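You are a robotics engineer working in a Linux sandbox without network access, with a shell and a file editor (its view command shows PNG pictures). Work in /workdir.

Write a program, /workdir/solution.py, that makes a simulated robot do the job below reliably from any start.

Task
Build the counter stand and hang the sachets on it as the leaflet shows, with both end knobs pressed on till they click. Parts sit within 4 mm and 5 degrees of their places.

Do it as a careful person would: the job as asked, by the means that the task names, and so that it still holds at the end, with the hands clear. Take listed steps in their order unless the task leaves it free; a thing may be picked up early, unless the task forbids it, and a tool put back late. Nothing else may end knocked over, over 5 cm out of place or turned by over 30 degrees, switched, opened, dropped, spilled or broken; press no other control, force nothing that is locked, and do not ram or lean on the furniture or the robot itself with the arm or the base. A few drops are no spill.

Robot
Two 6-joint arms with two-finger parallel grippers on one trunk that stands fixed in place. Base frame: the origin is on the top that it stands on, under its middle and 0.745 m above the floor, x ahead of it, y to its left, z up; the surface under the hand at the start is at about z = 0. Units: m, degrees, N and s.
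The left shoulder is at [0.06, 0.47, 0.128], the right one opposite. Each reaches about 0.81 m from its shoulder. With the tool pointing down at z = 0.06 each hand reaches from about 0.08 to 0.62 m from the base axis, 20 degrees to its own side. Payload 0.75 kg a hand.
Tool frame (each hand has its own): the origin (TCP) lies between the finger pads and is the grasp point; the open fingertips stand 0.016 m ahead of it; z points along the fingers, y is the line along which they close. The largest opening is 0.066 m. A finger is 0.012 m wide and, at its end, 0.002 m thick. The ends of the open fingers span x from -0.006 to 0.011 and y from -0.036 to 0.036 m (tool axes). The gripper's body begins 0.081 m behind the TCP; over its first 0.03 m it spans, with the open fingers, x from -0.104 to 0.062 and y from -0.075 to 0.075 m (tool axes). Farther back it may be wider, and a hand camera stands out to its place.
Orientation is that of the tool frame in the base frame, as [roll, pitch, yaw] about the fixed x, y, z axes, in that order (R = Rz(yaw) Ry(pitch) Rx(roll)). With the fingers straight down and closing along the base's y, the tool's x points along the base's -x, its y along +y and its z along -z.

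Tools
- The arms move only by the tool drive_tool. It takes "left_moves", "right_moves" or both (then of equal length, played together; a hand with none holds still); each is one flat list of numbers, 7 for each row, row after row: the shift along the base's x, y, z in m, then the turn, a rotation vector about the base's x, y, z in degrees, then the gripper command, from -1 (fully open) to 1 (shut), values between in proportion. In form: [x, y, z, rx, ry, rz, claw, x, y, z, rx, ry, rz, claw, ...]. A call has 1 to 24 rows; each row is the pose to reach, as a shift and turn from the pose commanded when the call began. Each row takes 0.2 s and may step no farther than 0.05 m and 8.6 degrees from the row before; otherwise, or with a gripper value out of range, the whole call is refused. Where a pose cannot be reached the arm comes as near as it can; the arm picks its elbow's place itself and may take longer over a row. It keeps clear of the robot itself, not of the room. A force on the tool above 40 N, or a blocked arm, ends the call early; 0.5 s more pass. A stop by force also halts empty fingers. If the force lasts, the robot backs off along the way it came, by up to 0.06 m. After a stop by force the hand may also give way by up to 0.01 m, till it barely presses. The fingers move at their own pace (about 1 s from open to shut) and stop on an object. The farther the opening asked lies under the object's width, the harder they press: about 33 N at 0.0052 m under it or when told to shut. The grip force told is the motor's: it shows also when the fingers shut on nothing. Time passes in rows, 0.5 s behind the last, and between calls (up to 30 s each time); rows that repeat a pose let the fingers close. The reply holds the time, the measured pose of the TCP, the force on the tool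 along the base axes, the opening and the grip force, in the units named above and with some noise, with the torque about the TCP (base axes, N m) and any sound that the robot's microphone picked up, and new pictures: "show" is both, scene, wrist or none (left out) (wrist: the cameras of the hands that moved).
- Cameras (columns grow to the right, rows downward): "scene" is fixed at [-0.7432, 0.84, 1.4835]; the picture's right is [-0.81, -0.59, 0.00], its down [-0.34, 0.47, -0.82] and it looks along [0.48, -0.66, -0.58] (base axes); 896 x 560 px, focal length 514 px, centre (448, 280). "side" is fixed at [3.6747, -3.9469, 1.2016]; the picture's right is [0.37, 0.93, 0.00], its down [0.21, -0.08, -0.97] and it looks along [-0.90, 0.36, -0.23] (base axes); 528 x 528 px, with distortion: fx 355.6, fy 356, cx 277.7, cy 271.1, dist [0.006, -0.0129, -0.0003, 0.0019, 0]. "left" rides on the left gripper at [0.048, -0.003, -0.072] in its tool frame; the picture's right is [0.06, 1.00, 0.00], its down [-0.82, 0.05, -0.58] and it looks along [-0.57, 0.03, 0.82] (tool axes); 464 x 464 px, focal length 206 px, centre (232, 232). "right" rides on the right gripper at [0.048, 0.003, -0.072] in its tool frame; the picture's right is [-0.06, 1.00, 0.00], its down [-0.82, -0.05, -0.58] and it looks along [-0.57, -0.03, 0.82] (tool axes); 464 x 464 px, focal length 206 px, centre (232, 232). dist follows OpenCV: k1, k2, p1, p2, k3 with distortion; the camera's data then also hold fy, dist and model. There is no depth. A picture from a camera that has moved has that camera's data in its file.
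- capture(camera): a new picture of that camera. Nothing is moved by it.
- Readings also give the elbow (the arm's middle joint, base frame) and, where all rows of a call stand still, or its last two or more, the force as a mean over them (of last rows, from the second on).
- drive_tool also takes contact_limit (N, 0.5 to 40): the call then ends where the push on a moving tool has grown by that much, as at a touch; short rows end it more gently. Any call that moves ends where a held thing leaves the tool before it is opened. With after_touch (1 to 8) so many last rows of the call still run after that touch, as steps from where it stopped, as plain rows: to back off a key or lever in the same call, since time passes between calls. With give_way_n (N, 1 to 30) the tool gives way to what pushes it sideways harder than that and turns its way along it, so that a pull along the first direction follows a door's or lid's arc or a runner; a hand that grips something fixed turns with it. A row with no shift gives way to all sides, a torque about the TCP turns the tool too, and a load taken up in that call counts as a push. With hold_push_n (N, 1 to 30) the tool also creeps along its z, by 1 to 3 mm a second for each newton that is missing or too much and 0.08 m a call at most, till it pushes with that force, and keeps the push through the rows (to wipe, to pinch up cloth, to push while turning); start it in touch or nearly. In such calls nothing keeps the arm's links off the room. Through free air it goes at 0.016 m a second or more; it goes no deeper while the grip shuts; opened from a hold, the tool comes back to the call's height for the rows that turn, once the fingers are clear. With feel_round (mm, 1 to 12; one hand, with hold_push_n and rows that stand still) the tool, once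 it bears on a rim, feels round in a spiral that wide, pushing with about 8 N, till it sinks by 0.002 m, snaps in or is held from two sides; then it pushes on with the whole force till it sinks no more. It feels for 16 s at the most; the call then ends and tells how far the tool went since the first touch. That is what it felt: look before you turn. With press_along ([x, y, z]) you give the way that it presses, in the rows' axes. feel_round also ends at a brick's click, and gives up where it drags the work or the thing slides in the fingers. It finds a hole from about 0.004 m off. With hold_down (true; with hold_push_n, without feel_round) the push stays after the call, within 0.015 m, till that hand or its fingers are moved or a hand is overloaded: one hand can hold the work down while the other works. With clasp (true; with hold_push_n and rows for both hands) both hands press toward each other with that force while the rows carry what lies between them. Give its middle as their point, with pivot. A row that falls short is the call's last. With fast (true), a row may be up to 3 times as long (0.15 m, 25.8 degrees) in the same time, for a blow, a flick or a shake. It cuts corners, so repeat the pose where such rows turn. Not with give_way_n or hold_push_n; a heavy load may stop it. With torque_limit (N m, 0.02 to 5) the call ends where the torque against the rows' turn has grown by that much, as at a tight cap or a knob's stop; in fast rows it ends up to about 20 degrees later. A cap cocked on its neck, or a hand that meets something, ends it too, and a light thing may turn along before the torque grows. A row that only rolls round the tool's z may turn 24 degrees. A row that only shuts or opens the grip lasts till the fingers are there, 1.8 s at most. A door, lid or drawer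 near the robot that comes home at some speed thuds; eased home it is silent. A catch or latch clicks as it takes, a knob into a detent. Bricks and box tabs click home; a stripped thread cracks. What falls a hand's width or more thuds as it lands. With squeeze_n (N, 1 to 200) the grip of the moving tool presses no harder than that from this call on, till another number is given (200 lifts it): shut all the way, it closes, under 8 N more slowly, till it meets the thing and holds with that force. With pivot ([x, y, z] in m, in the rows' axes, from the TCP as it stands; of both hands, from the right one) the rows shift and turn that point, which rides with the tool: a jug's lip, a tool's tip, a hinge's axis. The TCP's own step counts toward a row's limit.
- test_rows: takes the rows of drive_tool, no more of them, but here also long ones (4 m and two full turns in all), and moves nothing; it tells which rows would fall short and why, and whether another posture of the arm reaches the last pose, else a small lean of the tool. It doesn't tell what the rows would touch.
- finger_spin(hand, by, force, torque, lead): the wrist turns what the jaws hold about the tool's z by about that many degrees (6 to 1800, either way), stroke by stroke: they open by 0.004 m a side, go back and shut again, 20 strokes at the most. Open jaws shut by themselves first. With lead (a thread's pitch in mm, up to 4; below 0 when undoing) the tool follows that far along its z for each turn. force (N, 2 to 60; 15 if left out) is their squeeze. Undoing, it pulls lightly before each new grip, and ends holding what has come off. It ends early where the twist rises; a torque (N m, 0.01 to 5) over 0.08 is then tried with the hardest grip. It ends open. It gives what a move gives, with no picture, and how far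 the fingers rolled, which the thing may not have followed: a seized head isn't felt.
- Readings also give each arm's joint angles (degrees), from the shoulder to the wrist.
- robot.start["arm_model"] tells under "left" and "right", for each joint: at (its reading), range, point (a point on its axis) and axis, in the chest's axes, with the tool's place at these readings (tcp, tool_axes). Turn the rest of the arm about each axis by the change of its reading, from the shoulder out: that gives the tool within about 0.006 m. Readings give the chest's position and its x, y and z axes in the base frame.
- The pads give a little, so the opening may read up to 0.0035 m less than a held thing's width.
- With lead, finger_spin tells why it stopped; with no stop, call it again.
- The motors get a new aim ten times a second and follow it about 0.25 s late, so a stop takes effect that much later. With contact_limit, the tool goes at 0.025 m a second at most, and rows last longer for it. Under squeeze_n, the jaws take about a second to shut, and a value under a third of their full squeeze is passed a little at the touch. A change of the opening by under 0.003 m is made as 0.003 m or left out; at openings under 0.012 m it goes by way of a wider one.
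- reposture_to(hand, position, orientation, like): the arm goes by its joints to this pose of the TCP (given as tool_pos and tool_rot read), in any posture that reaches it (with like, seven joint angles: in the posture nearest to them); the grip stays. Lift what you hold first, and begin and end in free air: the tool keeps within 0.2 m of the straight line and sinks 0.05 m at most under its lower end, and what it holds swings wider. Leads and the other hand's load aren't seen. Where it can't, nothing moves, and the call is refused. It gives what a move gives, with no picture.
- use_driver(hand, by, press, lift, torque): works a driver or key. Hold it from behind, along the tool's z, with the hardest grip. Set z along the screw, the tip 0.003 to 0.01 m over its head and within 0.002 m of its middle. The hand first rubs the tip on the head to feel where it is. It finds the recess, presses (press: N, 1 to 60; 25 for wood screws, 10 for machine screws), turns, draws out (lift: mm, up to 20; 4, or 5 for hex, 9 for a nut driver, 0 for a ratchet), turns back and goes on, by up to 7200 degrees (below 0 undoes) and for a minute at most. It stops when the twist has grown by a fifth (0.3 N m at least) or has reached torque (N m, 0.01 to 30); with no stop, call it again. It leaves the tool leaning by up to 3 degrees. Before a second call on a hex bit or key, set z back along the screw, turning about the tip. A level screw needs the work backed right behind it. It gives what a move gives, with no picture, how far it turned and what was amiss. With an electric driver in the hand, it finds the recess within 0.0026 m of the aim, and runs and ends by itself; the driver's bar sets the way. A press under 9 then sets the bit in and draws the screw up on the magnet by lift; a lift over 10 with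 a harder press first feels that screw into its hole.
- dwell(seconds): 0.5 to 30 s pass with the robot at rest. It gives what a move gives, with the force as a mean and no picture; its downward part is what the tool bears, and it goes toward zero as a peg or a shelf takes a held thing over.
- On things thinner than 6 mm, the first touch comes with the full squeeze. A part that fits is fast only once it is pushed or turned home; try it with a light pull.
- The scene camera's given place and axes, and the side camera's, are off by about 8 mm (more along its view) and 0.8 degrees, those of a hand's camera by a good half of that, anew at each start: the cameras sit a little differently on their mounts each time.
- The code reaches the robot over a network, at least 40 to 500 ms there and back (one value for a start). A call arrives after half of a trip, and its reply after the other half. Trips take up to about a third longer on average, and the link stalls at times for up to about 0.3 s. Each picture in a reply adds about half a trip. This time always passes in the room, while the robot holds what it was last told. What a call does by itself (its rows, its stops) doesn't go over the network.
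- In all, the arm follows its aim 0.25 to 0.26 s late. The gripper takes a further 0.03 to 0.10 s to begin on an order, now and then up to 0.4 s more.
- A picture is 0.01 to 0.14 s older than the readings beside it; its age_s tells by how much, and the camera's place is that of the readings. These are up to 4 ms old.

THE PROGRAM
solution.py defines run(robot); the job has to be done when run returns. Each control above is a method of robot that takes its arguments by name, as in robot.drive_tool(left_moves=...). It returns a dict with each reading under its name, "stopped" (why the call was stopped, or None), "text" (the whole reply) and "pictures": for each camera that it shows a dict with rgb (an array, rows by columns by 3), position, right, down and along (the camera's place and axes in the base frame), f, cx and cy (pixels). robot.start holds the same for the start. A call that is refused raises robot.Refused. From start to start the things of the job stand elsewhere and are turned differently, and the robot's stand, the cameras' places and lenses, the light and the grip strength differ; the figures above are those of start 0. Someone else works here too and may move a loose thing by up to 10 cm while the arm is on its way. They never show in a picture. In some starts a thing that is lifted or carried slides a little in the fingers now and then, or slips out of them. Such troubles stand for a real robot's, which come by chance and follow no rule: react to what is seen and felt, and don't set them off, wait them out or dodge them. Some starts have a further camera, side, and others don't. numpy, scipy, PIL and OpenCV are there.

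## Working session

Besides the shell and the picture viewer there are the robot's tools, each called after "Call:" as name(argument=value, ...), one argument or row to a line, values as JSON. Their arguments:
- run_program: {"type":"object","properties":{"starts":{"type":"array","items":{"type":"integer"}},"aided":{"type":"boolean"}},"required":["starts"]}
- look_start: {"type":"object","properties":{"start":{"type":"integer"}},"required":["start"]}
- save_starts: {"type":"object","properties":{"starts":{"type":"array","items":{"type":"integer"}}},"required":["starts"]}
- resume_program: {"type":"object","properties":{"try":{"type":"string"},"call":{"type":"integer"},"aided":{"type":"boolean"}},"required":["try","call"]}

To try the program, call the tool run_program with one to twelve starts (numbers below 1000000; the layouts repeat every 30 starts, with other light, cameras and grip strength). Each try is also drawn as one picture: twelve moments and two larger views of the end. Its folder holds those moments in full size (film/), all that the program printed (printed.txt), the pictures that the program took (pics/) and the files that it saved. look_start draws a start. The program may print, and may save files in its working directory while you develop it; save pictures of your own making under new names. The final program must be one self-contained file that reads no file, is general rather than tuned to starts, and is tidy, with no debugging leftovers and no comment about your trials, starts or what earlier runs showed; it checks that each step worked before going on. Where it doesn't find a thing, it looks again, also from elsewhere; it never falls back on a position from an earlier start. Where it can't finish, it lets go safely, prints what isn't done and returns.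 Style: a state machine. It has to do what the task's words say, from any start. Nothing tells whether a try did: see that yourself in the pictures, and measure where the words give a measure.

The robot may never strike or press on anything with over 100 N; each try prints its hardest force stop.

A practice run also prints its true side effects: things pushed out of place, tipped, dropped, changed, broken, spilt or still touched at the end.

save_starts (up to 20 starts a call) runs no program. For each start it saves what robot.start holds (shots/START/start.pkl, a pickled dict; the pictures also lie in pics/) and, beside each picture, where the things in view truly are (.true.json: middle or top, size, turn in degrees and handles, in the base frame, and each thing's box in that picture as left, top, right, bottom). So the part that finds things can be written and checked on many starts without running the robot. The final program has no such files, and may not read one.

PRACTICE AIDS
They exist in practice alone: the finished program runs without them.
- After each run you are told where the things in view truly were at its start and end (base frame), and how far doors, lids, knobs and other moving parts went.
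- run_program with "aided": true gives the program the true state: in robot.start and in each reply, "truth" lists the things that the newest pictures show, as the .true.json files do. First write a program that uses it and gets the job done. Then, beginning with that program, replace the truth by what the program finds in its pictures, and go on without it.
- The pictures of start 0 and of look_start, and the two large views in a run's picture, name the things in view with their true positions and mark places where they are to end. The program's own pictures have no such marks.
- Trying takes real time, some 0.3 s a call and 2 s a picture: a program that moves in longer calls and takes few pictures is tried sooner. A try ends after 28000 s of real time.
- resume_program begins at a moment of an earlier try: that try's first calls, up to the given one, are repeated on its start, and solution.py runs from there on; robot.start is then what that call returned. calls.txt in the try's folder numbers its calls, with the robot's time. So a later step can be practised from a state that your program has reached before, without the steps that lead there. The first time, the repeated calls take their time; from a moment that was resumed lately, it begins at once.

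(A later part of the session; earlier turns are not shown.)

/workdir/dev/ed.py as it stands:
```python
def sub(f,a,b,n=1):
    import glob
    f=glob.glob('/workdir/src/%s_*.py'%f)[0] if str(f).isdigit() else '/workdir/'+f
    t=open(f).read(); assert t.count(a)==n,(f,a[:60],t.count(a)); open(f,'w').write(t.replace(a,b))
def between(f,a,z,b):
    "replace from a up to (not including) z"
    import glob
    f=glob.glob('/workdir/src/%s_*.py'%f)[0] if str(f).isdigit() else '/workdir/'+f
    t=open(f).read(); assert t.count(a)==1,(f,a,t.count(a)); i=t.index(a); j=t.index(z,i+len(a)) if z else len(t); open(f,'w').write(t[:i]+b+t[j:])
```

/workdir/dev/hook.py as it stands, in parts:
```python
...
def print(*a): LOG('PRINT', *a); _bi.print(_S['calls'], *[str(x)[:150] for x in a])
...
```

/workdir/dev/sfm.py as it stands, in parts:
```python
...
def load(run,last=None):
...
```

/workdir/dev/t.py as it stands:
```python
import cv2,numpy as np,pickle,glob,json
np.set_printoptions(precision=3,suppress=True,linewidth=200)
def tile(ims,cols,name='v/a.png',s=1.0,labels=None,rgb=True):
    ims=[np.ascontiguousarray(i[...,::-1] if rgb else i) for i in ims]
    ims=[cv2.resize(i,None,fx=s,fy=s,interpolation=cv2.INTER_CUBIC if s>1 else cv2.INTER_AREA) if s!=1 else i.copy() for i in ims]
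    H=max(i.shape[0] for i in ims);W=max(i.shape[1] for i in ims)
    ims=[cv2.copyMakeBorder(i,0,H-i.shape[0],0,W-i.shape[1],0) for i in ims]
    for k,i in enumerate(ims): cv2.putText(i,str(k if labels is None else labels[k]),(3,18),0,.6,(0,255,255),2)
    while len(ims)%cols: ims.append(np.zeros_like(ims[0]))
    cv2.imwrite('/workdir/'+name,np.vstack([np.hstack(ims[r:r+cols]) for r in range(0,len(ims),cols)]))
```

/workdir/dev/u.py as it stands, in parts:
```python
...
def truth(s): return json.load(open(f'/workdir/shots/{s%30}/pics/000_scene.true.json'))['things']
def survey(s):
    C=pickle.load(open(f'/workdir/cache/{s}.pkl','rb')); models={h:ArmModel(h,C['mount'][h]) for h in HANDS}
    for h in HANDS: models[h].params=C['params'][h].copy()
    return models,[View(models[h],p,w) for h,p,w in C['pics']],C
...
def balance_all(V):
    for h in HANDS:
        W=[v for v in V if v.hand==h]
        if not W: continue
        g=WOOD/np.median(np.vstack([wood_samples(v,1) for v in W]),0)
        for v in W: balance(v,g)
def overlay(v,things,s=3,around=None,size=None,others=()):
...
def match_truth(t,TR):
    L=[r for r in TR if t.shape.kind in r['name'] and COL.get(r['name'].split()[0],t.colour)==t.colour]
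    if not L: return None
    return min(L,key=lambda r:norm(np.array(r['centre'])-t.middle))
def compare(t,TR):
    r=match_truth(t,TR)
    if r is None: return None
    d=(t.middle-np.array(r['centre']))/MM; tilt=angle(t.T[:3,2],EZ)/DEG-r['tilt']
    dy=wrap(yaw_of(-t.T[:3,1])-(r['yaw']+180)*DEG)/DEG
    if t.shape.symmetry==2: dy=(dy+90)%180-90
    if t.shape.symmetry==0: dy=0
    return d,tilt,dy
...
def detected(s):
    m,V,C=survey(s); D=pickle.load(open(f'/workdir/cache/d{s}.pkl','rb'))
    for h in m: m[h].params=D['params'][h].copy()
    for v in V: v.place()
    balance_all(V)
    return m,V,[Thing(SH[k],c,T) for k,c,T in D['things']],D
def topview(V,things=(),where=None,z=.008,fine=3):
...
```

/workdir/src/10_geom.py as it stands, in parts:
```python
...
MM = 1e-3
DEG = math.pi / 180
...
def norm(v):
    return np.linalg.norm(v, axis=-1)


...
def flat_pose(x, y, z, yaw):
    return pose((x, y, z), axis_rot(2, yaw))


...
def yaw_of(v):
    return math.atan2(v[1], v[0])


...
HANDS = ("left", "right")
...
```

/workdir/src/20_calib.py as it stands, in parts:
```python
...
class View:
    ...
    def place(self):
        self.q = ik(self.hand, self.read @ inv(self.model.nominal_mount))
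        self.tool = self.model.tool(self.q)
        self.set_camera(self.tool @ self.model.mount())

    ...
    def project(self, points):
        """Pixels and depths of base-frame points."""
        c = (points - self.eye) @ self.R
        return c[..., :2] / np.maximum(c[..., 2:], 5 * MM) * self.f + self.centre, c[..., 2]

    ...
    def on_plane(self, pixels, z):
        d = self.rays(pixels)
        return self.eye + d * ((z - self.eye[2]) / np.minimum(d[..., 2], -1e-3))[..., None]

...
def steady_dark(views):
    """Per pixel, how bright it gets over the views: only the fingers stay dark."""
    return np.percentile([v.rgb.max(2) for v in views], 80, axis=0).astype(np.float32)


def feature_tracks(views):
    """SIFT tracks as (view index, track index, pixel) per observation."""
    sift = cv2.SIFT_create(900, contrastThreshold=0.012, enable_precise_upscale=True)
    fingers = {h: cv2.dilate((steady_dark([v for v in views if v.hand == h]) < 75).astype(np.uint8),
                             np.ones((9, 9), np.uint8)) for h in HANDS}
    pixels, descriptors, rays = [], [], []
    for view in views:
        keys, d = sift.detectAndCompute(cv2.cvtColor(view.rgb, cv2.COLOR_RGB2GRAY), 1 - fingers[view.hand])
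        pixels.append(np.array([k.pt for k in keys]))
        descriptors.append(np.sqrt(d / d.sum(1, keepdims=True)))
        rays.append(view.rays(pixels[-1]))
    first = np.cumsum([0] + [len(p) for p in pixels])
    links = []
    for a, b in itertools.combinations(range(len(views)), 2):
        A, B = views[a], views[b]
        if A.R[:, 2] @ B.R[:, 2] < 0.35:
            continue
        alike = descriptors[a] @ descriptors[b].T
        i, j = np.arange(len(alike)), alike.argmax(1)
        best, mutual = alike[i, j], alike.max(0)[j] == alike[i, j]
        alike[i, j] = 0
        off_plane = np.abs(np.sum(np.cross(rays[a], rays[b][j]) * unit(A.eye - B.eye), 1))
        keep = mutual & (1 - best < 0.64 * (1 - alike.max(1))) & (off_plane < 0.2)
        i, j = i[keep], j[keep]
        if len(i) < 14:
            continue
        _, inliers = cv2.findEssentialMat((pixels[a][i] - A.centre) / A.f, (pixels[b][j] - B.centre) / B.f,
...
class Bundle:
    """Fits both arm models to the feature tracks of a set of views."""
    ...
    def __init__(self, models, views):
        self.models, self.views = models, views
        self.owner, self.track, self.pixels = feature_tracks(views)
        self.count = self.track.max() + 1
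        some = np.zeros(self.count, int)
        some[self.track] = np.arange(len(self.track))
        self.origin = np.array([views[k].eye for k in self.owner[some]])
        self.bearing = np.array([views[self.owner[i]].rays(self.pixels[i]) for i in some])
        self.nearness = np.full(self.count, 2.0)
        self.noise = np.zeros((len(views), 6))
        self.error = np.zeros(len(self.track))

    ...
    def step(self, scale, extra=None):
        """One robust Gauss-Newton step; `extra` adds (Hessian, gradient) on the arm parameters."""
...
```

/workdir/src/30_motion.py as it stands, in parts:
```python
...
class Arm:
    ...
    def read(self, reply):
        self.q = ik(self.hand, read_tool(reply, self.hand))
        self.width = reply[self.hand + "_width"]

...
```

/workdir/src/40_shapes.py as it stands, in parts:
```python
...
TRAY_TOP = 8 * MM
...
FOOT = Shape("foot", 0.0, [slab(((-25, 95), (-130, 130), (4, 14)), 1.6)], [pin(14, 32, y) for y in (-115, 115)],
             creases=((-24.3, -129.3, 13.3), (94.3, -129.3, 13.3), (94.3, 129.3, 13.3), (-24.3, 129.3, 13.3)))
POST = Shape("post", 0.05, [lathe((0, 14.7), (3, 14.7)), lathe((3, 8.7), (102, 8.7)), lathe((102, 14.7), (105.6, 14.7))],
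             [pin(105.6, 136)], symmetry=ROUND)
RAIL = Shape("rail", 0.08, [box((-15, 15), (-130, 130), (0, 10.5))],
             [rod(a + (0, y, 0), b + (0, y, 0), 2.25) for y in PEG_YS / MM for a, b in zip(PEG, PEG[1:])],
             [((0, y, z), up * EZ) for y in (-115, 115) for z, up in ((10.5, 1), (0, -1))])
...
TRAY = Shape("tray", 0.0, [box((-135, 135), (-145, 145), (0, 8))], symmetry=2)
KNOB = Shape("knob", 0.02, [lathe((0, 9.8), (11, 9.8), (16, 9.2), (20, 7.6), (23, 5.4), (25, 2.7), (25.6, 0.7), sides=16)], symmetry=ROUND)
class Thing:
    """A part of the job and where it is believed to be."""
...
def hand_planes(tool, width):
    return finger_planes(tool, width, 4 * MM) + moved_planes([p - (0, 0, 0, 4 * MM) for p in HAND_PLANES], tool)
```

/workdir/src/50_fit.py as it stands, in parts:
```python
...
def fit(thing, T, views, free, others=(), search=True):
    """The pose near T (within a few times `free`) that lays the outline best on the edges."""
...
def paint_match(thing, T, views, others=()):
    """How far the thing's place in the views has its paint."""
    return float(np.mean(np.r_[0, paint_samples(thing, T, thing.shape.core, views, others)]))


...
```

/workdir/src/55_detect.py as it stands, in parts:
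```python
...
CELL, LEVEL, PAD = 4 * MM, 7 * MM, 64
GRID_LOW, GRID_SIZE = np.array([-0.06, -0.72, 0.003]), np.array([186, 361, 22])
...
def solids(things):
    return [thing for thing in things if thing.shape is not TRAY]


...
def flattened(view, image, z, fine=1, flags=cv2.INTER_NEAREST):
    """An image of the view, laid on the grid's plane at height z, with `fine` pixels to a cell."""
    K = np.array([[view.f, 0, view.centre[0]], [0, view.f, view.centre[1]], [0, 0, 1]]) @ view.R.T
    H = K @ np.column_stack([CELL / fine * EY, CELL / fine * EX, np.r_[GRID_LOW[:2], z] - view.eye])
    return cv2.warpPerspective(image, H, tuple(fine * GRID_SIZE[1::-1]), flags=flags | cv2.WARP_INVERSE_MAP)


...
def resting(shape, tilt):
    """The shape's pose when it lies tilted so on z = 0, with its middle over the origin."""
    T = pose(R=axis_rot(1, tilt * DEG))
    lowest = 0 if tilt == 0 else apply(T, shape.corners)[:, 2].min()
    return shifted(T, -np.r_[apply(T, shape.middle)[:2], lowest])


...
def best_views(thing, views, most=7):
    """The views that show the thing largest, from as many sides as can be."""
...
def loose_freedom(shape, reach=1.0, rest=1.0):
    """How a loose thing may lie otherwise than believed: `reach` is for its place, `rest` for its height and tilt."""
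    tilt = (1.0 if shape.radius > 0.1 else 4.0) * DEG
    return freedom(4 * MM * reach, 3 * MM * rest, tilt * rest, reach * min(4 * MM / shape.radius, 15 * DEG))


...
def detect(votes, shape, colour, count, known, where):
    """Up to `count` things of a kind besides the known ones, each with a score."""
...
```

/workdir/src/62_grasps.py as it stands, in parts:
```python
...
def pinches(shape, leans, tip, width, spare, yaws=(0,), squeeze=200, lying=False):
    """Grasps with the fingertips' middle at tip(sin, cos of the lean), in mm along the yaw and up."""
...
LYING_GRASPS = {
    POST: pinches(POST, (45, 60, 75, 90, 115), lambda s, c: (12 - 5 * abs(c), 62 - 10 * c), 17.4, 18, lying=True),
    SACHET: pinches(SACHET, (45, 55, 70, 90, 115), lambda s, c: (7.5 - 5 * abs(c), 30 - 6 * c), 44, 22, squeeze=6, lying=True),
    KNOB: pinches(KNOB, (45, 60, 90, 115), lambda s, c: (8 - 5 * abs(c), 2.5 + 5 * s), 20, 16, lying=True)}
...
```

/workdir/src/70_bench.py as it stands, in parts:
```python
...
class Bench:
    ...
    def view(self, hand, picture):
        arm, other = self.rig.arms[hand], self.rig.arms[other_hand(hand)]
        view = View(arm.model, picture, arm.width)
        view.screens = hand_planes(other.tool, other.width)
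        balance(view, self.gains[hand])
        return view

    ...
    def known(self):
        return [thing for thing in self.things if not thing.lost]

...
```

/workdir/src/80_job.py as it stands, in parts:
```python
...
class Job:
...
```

```bash
cd /workdir && cat dev/why.py; python - <<'P'
exec(open('dev/ed.py').read())
sub(62,'''    POST: pinches(POST, (45, 60, 75, 90, 115), lambda s, c: (12 - 5 * abs(c), 62 - 10 * c), 17.4, 18, lying=True),
''','''    POST: [grasp._replace(cost=abs(along - 62) / 40 + abs(yaw) / 32) for along in (62, 38, 82) for yaw in (0, 16, -16)
           for grasp in pinches(POST, (45, 60, 75, 90, 115), lambda s, c: (7 - 3 * abs(c) if yaw else 12 - 5 * abs(c), along - 10 * c),
                                17.4, 18, [yaw], lying=True)],
''')
P
python - <<'P'
exec(open('/workdir/dev/u.py').read())
print({k.kind:len(v) for k,v in LYING_GRASPS.items()})
P
time python dev/dry.py -v 11 | tail -8
```

```text
# why does a route fail in a dry run
exec(open('/workdir/dev/dry.py').read().split('if __name__')[0])
_travel=Job.travel; _rest=Job.rest
def nearest(job,arm,q,width):
    c,r=arm_balls(arm,q[None],width,True); c=c[0]; o=job.arms[other_hand(arm.hand)]
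    L=[('fix',job.bench.fixtures),('arm',arm_cloud(o,o.q,o.width))]+[(str(t),t.cloud()) for t in job.bench.present() if t is not arm.held and t is not o.held]
    R=[]
    for n,cl in L:
        d=cKDTree(cl).query(c)[0]-r; k=d.argmin(); R.append((round(d[k]/MM),n,'ball%d/%d'%(k,len(r))))
    return sorted(R)[:2]
def report(job,hand,goal,width):
    arm=job.arms[hand]; o=job.arms[other_hand(hand)]; room=job.bench.room(hand,extra=[arm_cloud(o,o.q,o.width)])
    print('  ',hand,'holds',arm.held,'carry',job.carry and (str(job.carry.thing),str(job.carry.place)))
    for n,q in (('start',arm.q),('goal',goal)):
        print('    ',n,np.round(arm.model.tool(q)[:3,3]/MM),np.round(q/DEG),nearest(job,arm,q,width),'exits',[(len(p),round(g/MM)) for p,g in room.exits(q,width)])
def travel(self,hand,onward,opening):
    try: return _travel(self,hand,onward,opening)
    except Trouble as t:
        arm=self.arms[hand]
        if 'back' not in str(t): report(self,hand,onward[0],arm.width if arm.held else max(opening,arm.width))
        raise
def rest(self,hand):
    try: return _rest(self,hand)
    except Trouble: report(self,hand,rest_joints(self.arms[hand]),self.arms[hand].width); raise
Job.travel=travel; Job.rest=rest
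for s in [int(a) for a in sys.argv[1:] if a[0]!='-']: dry(s)
{'post': 90, 'sachet': 10, 'knob': 8}
purple sachet step 7, purple sachet left lean 12 cost 1.4 57s
green sachet step 7, green sachet right lean 0 cost 1.0 57s
orange sachet step 7, orange sachet right lean 0 cost 0.9 59s
yellow header step 8, yellow header right lean 15 cost 0.2 60s
gold knob None left lean 30 cost 2.9 61s
gold knob step 9, gold knob right lean 30 cost 0.7 62s
gold knob step 9, gold knob right lean 0 cost 0.1 64s
11 n24 413s cpu64 Rp_>(8,-17):0.3 Lp_>(16,14):2.9 slider(6.4 343,-203,-71) slider(4.3 249,-84,0) Lp:0.0 Rp:0.0 Rr:1.7 Ls:1.0 Rs:1.0 Rs_>(7,-11):3.6 Rs:1.0 Rs:0.9 Lp:0.1 Rp_:2.6 Lr:1.0 Ls>(7,-17):3.2 Ls:1.6 Ls:1.4 Rs:1.0 Rs:0.9 Rh:0.2 Lk>(9,-19):2.9 Rk:0.7 Rk:0.1
real	1m5.627s
user	1m5.044s
sys	0m0.536s
```

```bash
cd /workdir && cat dev/cache.py; cat > /tmp/c2.py <<'P'
exec(open('/workdir/dev/u.py').read())
for s in [int(a) for a in sys.argv[1:]]:
    m,V,C=survey(s)
    for h in m: m[h].params[:]=0
    for v in V: v.place()
    b=Bundle(m,V)
    for sc in (30,10,4,2,1,.7,.7): b.step(sc)
    hand=np.array([v.hand=='left' for v in V])[b.owner]
    nl=np.bincount(b.track,hand&(b.error<1.5)); nr=np.bincount(b.track,~hand&(b.error<1.5))
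    al=np.bincount(b.track,hand); ar=np.bincount(b.track,~hand)
    D=pickle.load(open(f'/workdir/cache/d{s}.pkl','rb'))
    print(s,'obs',hand.sum(),(~hand).sum(),'good',int(nl.sum()),int(nr.sum()),'cross',((al>0)&(ar>0)).sum(),'good',((nl>0)&(nr>0)).sum(),'waist',[round(m[h].params[0]/DEG,2) for h in HANDS],'refined',[round(D['params'][h][0]/DEG,2) for h in HANDS],flush=True)
P
(python /tmp/c2.py $(seq 0 2 29) > /tmp/a.txt & python /tmp/c2.py $(seq 1 2 29) > /tmp/b.txt; wait); sort -n /tmp/a.txt /tmp/b.txt
```

```text
exec(open('/workdir/dev/u.py').read())
for run in sorted(glob.glob('runs/00[89]*')+glob.glob('runs/01[01]*'))[int(sys.argv[1])::2]:
    run=run[5:]; s=int(run.split('start')[1]); m,V=rec_views(run); L=records(run)
    notes=[i for i,(n,k,r) in enumerate(L) if n=='note']; V=[v for v in V if v.i+1 in notes]
    b=Bundle(m,V)
    for sc in [30,30,10,10,4,4,2,1,1,.7,.7]: b.step(sc)
    err=np.bincount(b.track,b.error)/np.bincount(b.track)
    pickle.dump(dict(mount={h:m[h].nominal_mount for h in m},params={h:m[h].params for h in m},pics=[(v.hand,L[v.i][2]['pictures'][v.hand],v.width) for v in V],points=b.points(),err=err),open(f'cache/{s}.pkl','wb'))
    print(s,len(V),b.count,[int((b.error[np.array([v.hand==h for v in V])[b.owner]]<1).sum()) for h in HANDS],np.median(b.error).round(2),end=' | ')
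0 obs 774 378 good 653 308 cross 80 good 37 waist [np.float64(-0.8), np.float64(0.71)] refined [np.float64(-0.62), np.float64(0.59)]
1 obs 832 299 good 697 232 cross 73 good 30 waist [np.float64(-0.77), np.float64(-0.61)] refined [np.float64(-0.71), np.float64(-0.77)]
2 obs 567 127 good 478 80 cross 38 good 1 waist [np.float64(3.92), np.float64(3.03)] refined [np.float64(4.88), np.float64(-2.77)]
3 obs 695 281 good 568 222 cross 74 good 40 waist [np.float64(1.27), np.float64(0.89)] refined [np.float64(1.31), np.float64(0.81)]
4 obs 722 361 good 610 279 cross 99 good 50 waist [np.float64(0.12), np.float64(-1.29)] refined [np.float64(0.17), np.float64(-1.25)]
5 obs 535 315 good 446 269 cross 53 good 28 waist [np.float64(-0.04), np.float64(0.16)] refined [np.float64(-0.04), np.float64(0.14)]
6 obs 526 315 good 412 220 cross 92 good 40 waist [np.float64(0.39), np.float64(1.63)] refined [np.float64(0.35), np.float64(1.56)]
7 obs 781 401 good 653 338 cross 86 good 47 waist [np.float64(0.22), np.float64(-0.26)] refined [np.float64(0.21), np.float64(-0.37)]
8 obs 750 190 good 627 150 cross 37 good 7 waist [np.float64(-0.95), np.float64(0.08)] refined [np.float64(-0.83), np.float64(0.12)]
9 obs 548 431 good 456 343 cross 68 good 23 waist [np.float64(-0.43), np.float64(-0.78)] refined [np.float64(-0.38), np.float64(-0.87)]
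10 obs 772 327 good 647 242 cross 87 good 35 waist [np.float64(-0.77), np.float64(-0.42)] refined [np.float64(-0.69), np.float64(-0.43)]
11 obs 523 521 good 441 432 cross 57 good 15 waist [np.float64(-0.07), np.float64(0.47)] refined [np.float64(-0.08), np.float64(0.31)]
12 obs 541 199 good 452 170 cross 18 good 2 waist [np.float64(0.62), np.float64(0.54)] refined [np.float64(-1.11), np.float64(-0.55)]
13 obs 738 288 good 633 236 cross 59 good 25 waist [np.float64(1.06), np.float64(1.5)] refined [np.float64(1.08), np.float64(1.41)]
14 obs 557 485 good 471 435 cross 73 good 46 waist [np.float64(0.8), np.float64(-0.56)] refined [np.float64(0.87), np.float64(-0.57)]
15 obs 688 586 good 563 449 cross 126 good 59 waist [np.float64(-0.44), np.float64(1.69)] refined [np.float64(-0.4), np.float64(1.64)]
16 obs 619 365 good 538 315 cross 65 good 32 waist [np.float64(-1.67), np.float64(-1.25)] refined [np.float64(-1.69), np.float64(-1.36)]
17 obs 547 347 good 442 238 cross 76 good 23 waist [np.float64(-0.91), np.float64(0.29)] refined [np.float64(-0.85), np.float64(0.21)]
18 obs 565 352 good 486 275 cross 69 good 31 waist [np.float64(-0.46), np.float64(-1.94)] refined [np.float64(-0.42), np.float64(-1.98)]
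19 obs 636 258 good 511 203 cross 55 good 20 waist [np.float64(-1.21), np.float64(-0.6)] refined [np.float64(-1.07), np.float64(-0.88)]
20 obs 463 195 good 389 135 cross 52 good 12 waist [np.float64(-1.77), np.float64(0.64)] refined [np.float64(-1.7), np.float64(0.53)]
21 obs 685 103 good 620 82 cross 13 good 8 waist [np.float64(0.7), np.float64(0.94)] refined [np.float64(0.73), np.float64(0.92)]
22 obs 596 500 good 492 388 cross 83 good 31 waist [np.float64(0.09), np.float64(0.29)] refined [np.float64(0.15), np.float64(0.25)]
23 obs 821 438 good 663 369 cross 99 good 47 waist [np.float64(-0.31), np.float64(-0.86)] refined [np.float64(-0.28), np.float64(-0.97)]
24 obs 642 396 good 511 301 cross 69 good 12 waist [np.float64(0.99), np.float64(-1.08)] refined [np.float64(1.11), np.float64(-0.95)]
25 obs 495 367 good 412 292 cross 62 good 15 waist [np.float64(0.12), np.float64(0.79)] refined [np.float64(0.17), np.float64(0.73)]
26 obs 688 577 good 537 473 cross 112 good 42 waist [np.float64(-0.05), np.float64(-0.25)] refined [np.float64(0.02), np.float64(-0.31)]
27 obs 850 377 good 713 300 cross 77 good 22 waist [np.float64(0.94), np.float64(-0.44)] refined [np.float64(0.94), np.float64(-0.49)]
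28 obs 438 484 good 352 421 cross 48 good 14 waist [np.float64(-0.54), np.float64(0.02)] refined [np.float64(-0.51), np.float64(-0.02)]
29 obs 904 376 good 762 285 cross 122 good 72 waist [np.float64(-0.29), np.float64(1.01)] refined [np.float64(-0.2), np.float64(0.97)]
```

```bash
cd /workdir && cat > /tmp/c3.py <<'P'
exec(open('/workdir/dev/u.py').read())
m,V,C=survey(2)
for h in m: m[h].params[:]=0
for v in V: v.place()
balance_all(V)
R=[v for v in V if v.hand=='right']; L=[v for v in V if v.hand=='left']
row=np.hstack([cv2.resize(v.rgb,(360,360),interpolation=cv2.INTER_AREA) for v in (L[0],R[0],R[6],R[7])])
row2=np.hstack([cv2.resize(np.ascontiguousarray(flattened(v,v.rgb,.004,3,cv2.INTER_LINEAR)[::-1,::-1][:,260:820]),(360,360),interpolation=cv2.INTER_AREA) for v in (L[0],R[0],R[6],R[7])])
cv2.imwrite('v/a.png',np.vstack([row,row2])[...,::-1])
P
python /tmp/c3.py
```

```text
(no output)
```

View /workdir/v/a.png

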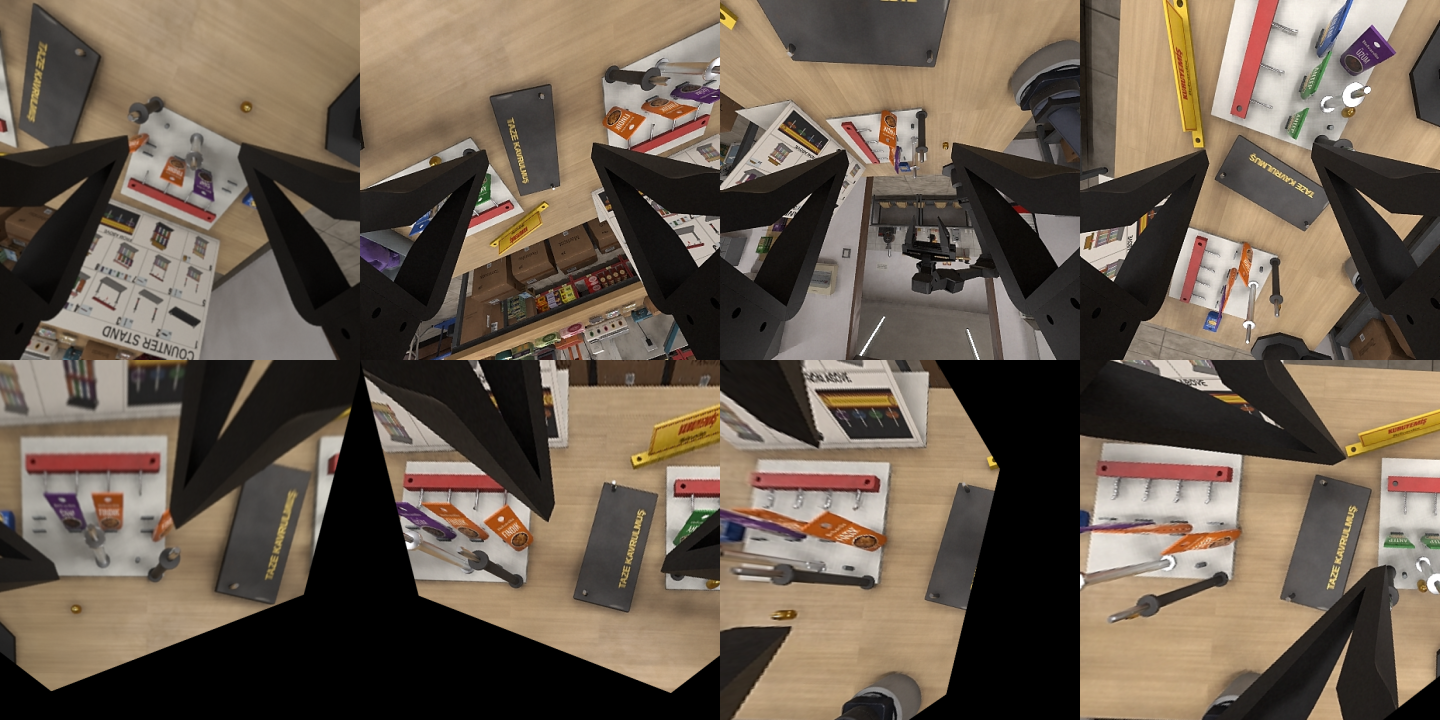

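```bash
cd /workdir && python - <<'P'
exec(open('dev/ed.py').read())
between(20,'def feature_tracks(views):','    first = np.cumsum','''def features(view, usable, flat):
    """Pixels and descriptors of a view's SIFT features; `flat` takes them from the picture laid on the bench top."""
    sift = cv2.SIFT_create(900, contrastThreshold=0.008 if flat else 0.012, enable_precise_upscale=True)
    image, fine = cv2.cvtColor(view.rgb, cv2.COLOR_RGB2GRAY), 3
    if flat:
        steep = view.rays(np.indices(image.shape[::-1]).T)[..., 2] < -0.4
        usable = cv2.erode(flattened(view, usable * steep, TRAY_TOP, fine), np.ones((5, 5), np.uint8))
        image = flattened(view, image, TRAY_TOP, fine, cv2.INTER_LINEAR)
    keys = sift.detect(image, usable)
    if flat:
        keys = list({key.pt: cv2.KeyPoint(*key.pt, key.size, 0, key.response, key.octave) for key in keys}.values())
    keys, d = sift.compute(image, keys)
    if len(keys) < 2:
        return np.zeros((2, 2)), np.zeros((2, 128), np.float32)
    pixels = np.array([key.pt for key in keys])
    if flat:
        pixels = view.project(np.insert(GRID_LOW[:2] + pixels[:, ::-1] * CELL / fine, 2, TRAY_TOP, 1))[0]
    return pixels, np.sqrt(d / np.maximum(d.sum(1, keepdims=True), 1))


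def feature_tracks(views, flat):
    """SIFT tracks as (view index, track index, pixel) per observation."""
    fingers = {h: cv2.dilate((steady_dark([v for v in views if v.hand == h]) < 75).astype(np.uint8),
                             np.ones((9, 9), np.uint8)) for h in HANDS}
    pixels, descriptors = zip(*(features(view, 1 - fingers[view.hand], flat) for view in views))
    rays = [view.rays(p) for view, p in zip(views, pixels)]
''')
sub(20,'''        if A.R[:, 2] @ B.R[:, 2] < 0.35:
            continue
        alike = descriptors[a] @ descriptors[b].T
''','''        if not flat and A.R[:, 2] @ B.R[:, 2] < 0.35:
            continue
        alike = descriptors[a] @ descriptors[b].T
        if flat:
            alike *= norm(A.on_plane(pixels[a], 0)[:, None] - B.on_plane(pixels[b], 0)) < 0.1
''')
sub(20,'''        self.owner, self.track, self.pixels = feature_tracks(views)
''','''        plain, flat = feature_tracks(views, False), feature_tracks(views, True)
        self.owner, self.track, self.pixels = map(np.concatenate, zip(plain, (flat[0], flat[1] + plain[1].max() + 1, flat[2])))
''')
P
sed -i 's/round(m\[h\].params\[0\]\/DEG,2)/float(round(m[h].params[0]\/DEG,2))/; s/round(D\[.params.\]\[h\]\[0\]\/DEG,2)/float(round(D["params"][h][0]\/DEG,2))/' /tmp/c2.py
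time (python /tmp/c2.py 2 8 20 0 > /tmp/a.txt & python /tmp/c2.py 12 21 24 1 > /tmp/b.txt; wait); sort -n /tmp/a.txt /tmp/b.txt
```

```text
0 obs 2145 1624 good 1802 1395 cross 240 good 173 waist [-0.72, 0.62] refined [-0.62, 0.59]
1 obs 2029 1514 good 1652 1274 cross 255 good 175 waist [-0.76, -0.73] refined [-0.71, -0.77]
2 obs 1744 870 good 1470 670 cross 140 good 85 waist [1.7, 1.86] refined [4.88, -2.77]
8 obs 1887 1039 good 1496 857 cross 133 good 81 waist [-0.95, 0.07] refined [-0.83, 0.12]
12 obs 1749 1132 good 1428 979 cross 151 good 110 waist [-1.19, -0.6] refined [-1.11, -0.55]
20 obs 1364 1154 good 1159 965 cross 190 good 127 waist [-1.77, 0.59] refined [-1.7, 0.53]
21 obs 1850 799 good 1548 669 cross 108 good 76 waist [0.64, 0.93] refined [0.73, 0.92]
24 obs 1834 1544 good 1450 1251 cross 247 good 139 waist [1.07, -0.97] refined [1.11, -0.95]
real	1m1.210s
user	1m44.280s
sys	0m16.693s
```

```bash
cd /workdir && cat > dev/study.py <<'P'
# full Bench.study on cached surveys; rewrites cache/dS.pkl and compares with truth
exec(open('/workdir/dev/u.py').read())
def study(s,save=True):
    m,V,C=survey(s)
    class R: start=pickle.load(open('/workdir/shots/0/start.pkl','rb')); Refused=KeyError
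    job=Job(R); b=job.bench; scores={}
    for h,a in job.arms.items(): a.model=m[h]; m[h].params[:]=0
    for v in V: v.place()
    for k in range(0,len(V),2):
        if V[k].hand!=V[k+1].hand:
            for a,c in ((V[k],V[k+1]),(V[k+1],V[k])): a.screens=hand_planes(c.tool,c.width)
    finds=[]; globals()['LOG']=lambda *a: finds.append(a) if a[0]=='find' else None
    keep={}; B=Bundle.sure_points
    def sp(self): keep['p']=B(self); return keep['p']
    Bundle.sure_points=sp; t0=time.time(); b.study(V); Bundle.sure_points=B
    if save: pickle.dump(dict(params={h:m[h].params for h in m},things=[(t.shape.kind,t.colour,t.T) for t in b.known()],where=b.where,points=keep['p'],err=np.zeros(len(keep['p']))),open(f'/workdir/cache/d{s}.pkl','wb'))
    TR=truth(s); out=[]; errs=[]
    for t in b.things:
        if t.lost: out.append('LOST %s'%t); continue
        if t.shape is KNOB: continue
        c=compare(t,TR)
        if c is None: continue
        d,tilt,dy=c; errs.append(norm(d[:2]))
        if norm(d[:2])>(20 if t.shape is RAIL else 40 if t.shape is FOOT else 6) and t.shape is not TRAY or abs(tilt)>12 or abs(dy)>8: out.append('%s at %s off %s tilt %d yaw %d'%(t,np.int32(t.middle/MM),np.int32(d),tilt,dy))
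    low=['%s %.2f %s%s'%(f[1],f[2],np.int32(f[3]),'_' if f[4]>40 else '') for f in finds if f[2]<.36 and f[1].shape is not TRAY]
    print(s,'%ds'%(time.time()-t0),'trays',sum(t.shape is TRAY for t in b.things),*out,'| low:',*low,flush=True)
    return job,V
if __name__=='__main__':
    for s in map(int,sys.argv[1:]): study(s)
P
time (seq 0 29 | xargs -P2 -n1 python dev/study.py > /tmp/st.txt 2>&1 &) ; sleep 570; sort -n /tmp/st.txt
```

```text
0 60s trays 2 | low:
1 56s trays 2 yellow header at [ 488 -316   40] off [ 0 -6  1] tilt 0 yaw 0 orange sachet at [306 195  48] off [ 7 -3 -4] tilt 1 yaw 0 orange sachet at [338 260  49] off [ 7 -3 -3] tilt 0 yaw 0 blue sachet at [308 426  50] off [ 9 -2 -2] tilt 0 yaw -1 purple sachet at [340 332  50] off [ 9 -3 -2] tilt 0 yaw 0 black post at [257 174  75] off [ 6 -2  0] tilt 0 yaw 0 chrome post at [250 238  76] off [ 7 -2  0] tilt 0 yaw 0 | low:
2 55s trays 2 grey foot at [ 317 -131   17] off [3 3 1] tilt 0 yaw -179 yellow header at [ 555 -279   31] off [6 7 0] tilt 0 yaw 0 green sachet at [ 334 -346   52] off [6 2 0] tilt 0 yaw 0 green sachet at [ 332 -273   51] off [ 5  3 -1] tilt 0 yaw 0 blue sachet at [327 412   8] off [-7  3  0] tilt 0 yaw 1 blue sachet at [ 336 -418   52] off [8 2 0] tilt 1 yaw 0 purple sachet at [ 279 -402   51] off [ 8  1 -1] tilt 0 yaw 0 black post at [ 264 -261   76] off [5 2 0] tilt 0 yaw 0 chrome post at [ 286 -330   76] off [7 1 0] tilt 0 yaw 0 | low:
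3 60s trays 2 yellow header at [ 487 -277   40] off [8 1 1] tilt 1 yaw 0 green sachet at [ 275 -345   50] off [ 7  0 -2] tilt 1 yaw 0 green sachet at [ 328 -172   51] off [ 7  0 -1] tilt 0 yaw 1 blue sachet at [ 330 -315   51] off [ 8  1 -1] tilt 0 yaw 0 purple sachet at [ 331 -388   51] off [ 8  0 -1] tilt 0 yaw 0 black post at [ 237 -177   75] off [7 0 0] tilt 0 yaw 0 chrome post at [ 237 -281   76] off [8 0 0] tilt 0 yaw 0 | low:
4 59s trays 2 | low:
5 56s trays 2 LOST purple sachet chrome post at [ 464 -298   14] off [138 141  -8] tilt 0 yaw 0 | low: purple sachet 0.25 [ 377 -485   14]_ chrome post 0.34 [ 463 -299   16]_
6 55s trays 2 yellow header at [ 499 -387   40] off [ 9 -1  1] tilt 0 yaw 0 orange sachet at [337  90  50] off [ 6 -1 -2] tilt 0 yaw 0 orange sachet at [337 196  51] off [ 7  0 -1] tilt 0 yaw 0 green sachet at [ 342 -278   51] off [ 8 -2 -1] tilt 0 yaw 0 green sachet at [ 246 -332   51] off [ 8 -3 -1] tilt 0 yaw 0 blue sachet at [355 268  50] off [ 6  0 -2] tilt 0 yaw -1 blue sachet at [ 341 -422   52] off [ 8 -2  0] tilt 0 yaw 1 purple sachet at [241  68  51] off [ 7 -1 -1] tilt 0 yaw 0 purple sachet at [ 290 -509   51] off [ 8 -2 -1] tilt 0 yaw 0 black post at [267 108  75] off [ 6 -1  0] tilt 0 yaw 0 black post at [ 253 -280   75] off [ 8 -2  0] tilt 0 yaw 0 chrome post at [284 333  75] off [6 0 0] tilt 0 yaw 0 chrome post at [ 280 -394   76] off [ 8 -1  0] tilt 0 yaw 0 | low:
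7 58s trays 2 | low:
8 58s trays 2 purple sachet at [297 510   7] off [ 6  0 -1] tilt 0 yaw 0 black post at [162 208  13] off [ 6  0 -1] tilt 0 yaw 0 | low:
9 55s trays 2 | low:
10 61s trays 2 | low:
11 58s trays 2 yellow header at [ 480 -414   40] off [-7 -4  1] tilt 0 yaw 0 green sachet at [ 338 -483   52] off [-8 -3  0] tilt 0 yaw 0 green sachet at [ 323 -305   49] off [-7 -3 -3] tilt 0 yaw 0 blue sachet at [ 155 -267    8] off [-6 -1  0] tilt 0 yaw 0 purple sachet at [ 257 -510   53] off [-8 -3  0] tilt 0 yaw -1 black post at [ 237 -177   16] off [-5 -2  0] tilt -1 yaw 0 chrome post at [ 146 -346   14] off [-7 -1  0] tilt 0 yaw 0 | low:
12 56s trays 2 LOST chrome post | low: chrome post 0.23 [302 242  16]_
13 60s trays 2 | low:
14 57s trays 2 yellow header at [ 483 -409   39] off [5 4 0] tilt 0 yaw 0 | low:
15 60s trays 2 | low:
16 59s trays 2 | low:
17 61s trays 2 orange sachet at [247 165  51] off [-5  2 -1] tilt 0 yaw 0 orange sachet at [343 235  49] off [-5  2 -3] tilt 0 yaw 0 blue sachet at [307 382  51] off [-6  2 -1] tilt 0 yaw 1 purple sachet at [336 311  51] off [-5  2 -1] tilt 0 yaw -1 black post at [255 211  75] off [-5  1  0] tilt 0 yaw 0 chrome post at [255 281  76] off [-5  1  0] tilt 0 yaw 0 | low:
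real	0m0.000s
user	0m0.000s
sys	0m0.000s
```

```bash
cd /workdir && sleep 345; sed -i 's/if norm(d\[:2\])>(20 if t.shape is RAIL else 40 if t.shape is FOOT else 6)/if norm(d[:2])>(20 if t.shape is RAIL else 40 if t.shape is FOOT else 12)/' dev/study.py; sort -n /tmp/st.txt | tail -12 | python -c "
import sys,re
for l in sys.stdin: print(re.sub(r'\w+ \w+ at \[[^\]]*\] off \[ *-?\d +-?\d +-?\d\] tilt -?\d yaw -?\d ','',l),end='')"
```

```text
18 54s trays 2 | low:
19 51s trays 2 | low:
20 57s trays 2 | low:
21 59s trays 2 | low:
22 61s trays 2 | low:
23 59s trays 2 | low:
24 56s trays 2 | low:
25 55s trays 2 | low:
26 49s trays 2 | low:
27 50s trays 2 red rail at [409 477  14] off [-2 58  0] tilt 0 yaw 0 | low:
28 63s trays 2 | low:
29 57s trays 2 | low:
```

```bash
cd /workdir && cat > /tmp/v1.py <<'P'
exec(open('/workdir/dev/u.py').read())
ims=[]
for s,c in ((2,(.33,-.13)),(5,(.39,-.40)),(12,(.30,.24)),(27,(.38,.42))):
    m,V,th,D=detected(s)
    im=topview(V,th,D['where'],z=.012,fine=5); H,W=im.shape[:2]
    r=H-1-(c[0]-GRID_LOW[0])/CELL*5; q=W-1-(c[1]-GRID_LOW[1])/CELL*5
    ims.append(cv2.getRectSubPix(im,(440,440),(q,r)))
    print(s,[(t['name'],np.int32(np.array(t['centre'])/MM).tolist(),t['yaw'],t['tilt']) for t in truth(s) if t['tilt']>20 or 'foot' in t['name'] or s==27 and 'rail' in t['name']])
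cv2.imwrite('v/a.png',np.vstack([np.hstack(ims[:2]),np.hstack(ims[2:])])[...,::-1])
P
python /tmp/v1.py
```

```text
2 [('stand foot', [314, -135, 16], -12.0, 0), ('chickpea sachet', [335, 408, 9], -180.0, 91)]
5 [('stand foot', [373, -52, 16], 81.0, 0), ('raisin sachet', [378, -480, 20], -69.0, 95), ('post', [326, -440, 23], -83.0, 90)]
12 [('stand foot', [270, -79, 16], 23.0, 0), ('post', [235, 17, 17], 176.0, 88), ('post', [111, -347, 15], 81.0, 90)]
27 [('stand foot', [352, 17, 16], -23.0, 0), ('post', [153, -169, 15], -92.0, 90), ('peg rail', [411, 419, 15], -86.0, 0), ('peg rail', [420, -260, 15], -90.0, 0), ('raisin sachet', [226, 568, 9], 4.0, 91), ('hazelnut sachet', [322, 561, 9], -179.0, 91)]
```

View /workdir/v/a.png

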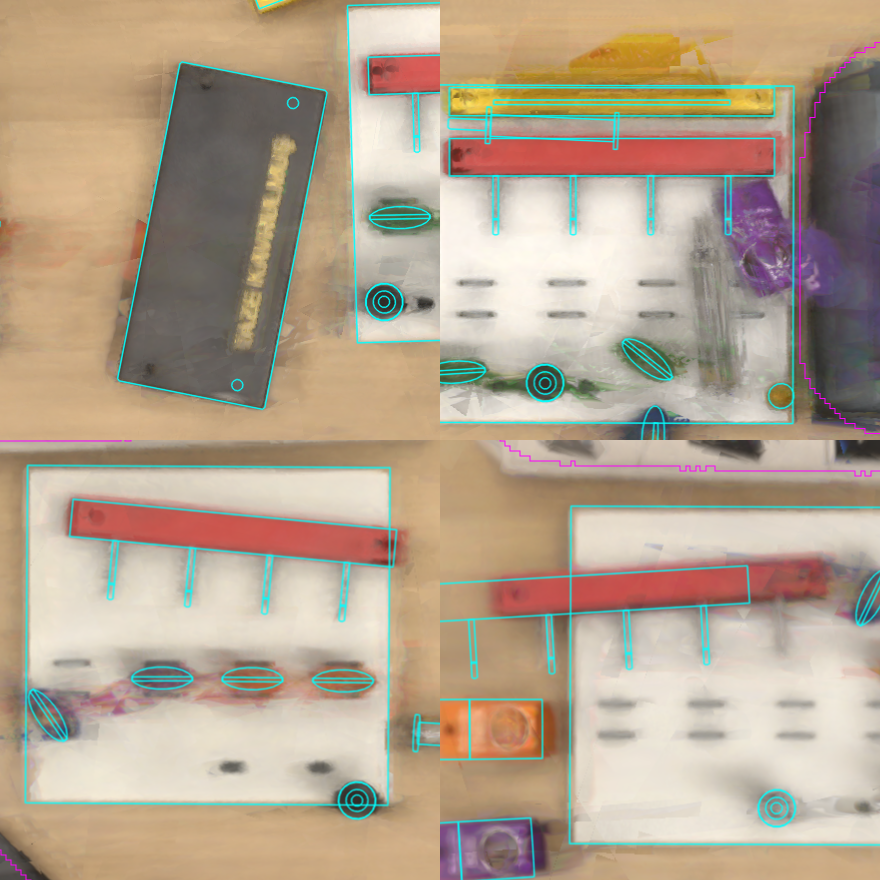

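```bash
cd /workdir && cat > /tmp/v2.py <<'P'
exec(open('/workdir/dev/u.py').read())
for s in range(30):
    m,V,th,D=detected(s) if any(t['name']=='post' and t['tilt']>20 for t in truth(s)) else (0,0,0,0)
    if not th: continue
    for t in th:
        if t.shape is POST and not t.upright:
            vs=best_views(t,V); f=fit(t,t.T,vs,loose_freedom(POST,.3),solids(th),False); r=match_truth(t,truth(s))
            print(s,t.colour,np.int32(t.middle/MM),'yaw',round(yaw_of(t.T[:3,2])/DEG),'truth',r['yaw'],'%.2f %d %.2f'%(f.score,f.count,paint_match(t,t.T,vs,solids(th))))
ims=[]
for s,c,yaw in ((5,(.326,-.44,.023),-83),(12,(.111,-.347,.015),81)):
    m,V,th,D=detected(s); th=[t for t in th if not(s==5 and t.colour=='chrome' and not t.upright)]
    best=None
    for k in range(4):
        t=Thing(POST,'chrome',flat_pose(c[0],c[1],c[2]-.0147,(yaw+90*k)*DEG)@resting(POST,90)); vs=best_views(t,V)
        f=fit(t,t.T,vs,loose_freedom(POST),solids(th)); f=fit(t,f.T,vs,loose_freedom(POST),solids(th)); t.T=f.T
        print(s,k,'%.2f %d %.2f'%(f.score,f.count,paint_match(t,t.T,vs,solids(th))),np.int32(t.middle/MM),len(vs))
        if best is None or f.score>best[0]: best=(f.score,t,vs)
    _,t,vs=best
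    ims.append(np.hstack([overlay(v,[t][:k%2],3,t.middle,.085,solids(th)) for k,v in enumerate((vs*4)[:4])]))
cv2.imwrite('v/a.png',np.vstack(ims)[...,::-1])
P
python /tmp/v2.py
```

```text
5 chrome [ 464 -298   14] yaw 87 truth -83.0 0.32 197 0.60
7 black [176 107  14] yaw -134 truth 136.0 0.66 422 0.96
7 chrome [327 524  14] yaw 93 truth 3.0 0.40 384 0.88
8 black [ 160 -288   13] yaw -170 truth 101.0 0.67 429 0.97
8 black [162 208  13] yaw 179 truth 89.0 0.65 413 0.97
10 black [149 -97  14] yaw 177 truth 87.0 0.69 435 0.97
10 black [404 618  13] yaw 83 truth -7.0 0.68 339 0.99
11 black [ 237 -177   16] yaw 80 truth 170.0 0.63 391 0.98
11 black [203 -12  13] yaw -114 truth -24.0 0.56 459 0.96
11 chrome [ 146 -346   14] yaw 168 truth 79.0 0.46 442 0.76
12 chrome [237  16  16] yaw -93 truth 176.0 0.46 475 0.75
16 black [149 125  14] yaw -179 truth 92.0 0.72 435 0.97
16 black [ 188 -188   14] yaw 118 truth -151.0 0.67 379 0.96
17 chrome [ 166 -111   14] yaw 139 truth -131.0 0.48 405 0.76
18 black [106 161  14] yaw -172 truth 98.0 0.71 396 0.97
19 black [ 146 -179   14] yaw 179 truth -89.0 0.65 419 0.98
19 chrome [150 272  13] yaw -176 truth -86.0 0.48 377 0.60
21 chrome [ 165 -305   14] yaw 179 truth -91.0 0.50 395 0.69
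21 chrome [218  64  16] yaw -68 truth 24.0 0.42 469 0.74
22 chrome [ 220 -176   15] yaw 70 truth -20.0 0.50 392 0.78
24 black [ 159 -320   14] yaw -178 truth 92.0 0.67 413 0.97
24 chrome [148 152  14] yaw -178 truth -88.0 0.45 426 0.77
25 black [ 152 -170   14] yaw 177 truth 87.0 0.72 420 0.95
27 black [ 151 -171   13] yaw 177 truth -92.0 0.68 439 0.96
28 black [100 146  14] yaw 178 truth 88.0 0.68 394 0.96
5 0 0.14 456 0.89 [ 324 -440   18] 7
5 1 0.47 473 0.90 [ 321 -440   22] 7
5 2 0.16 395 0.66 [ 320 -439   28] 7
5 3 0.30 469 0.90 [ 321 -440   21] 7
12 0 0.02 369 0.08 [ 112 -351   13] 7
12 1 0.49 430 0.64 [ 110 -347   14] 7
12 2 0.03 380 0.07 [ 112 -345   12] 7
12 3 0.33 419 0.56 [ 114 -347   14] 7
```

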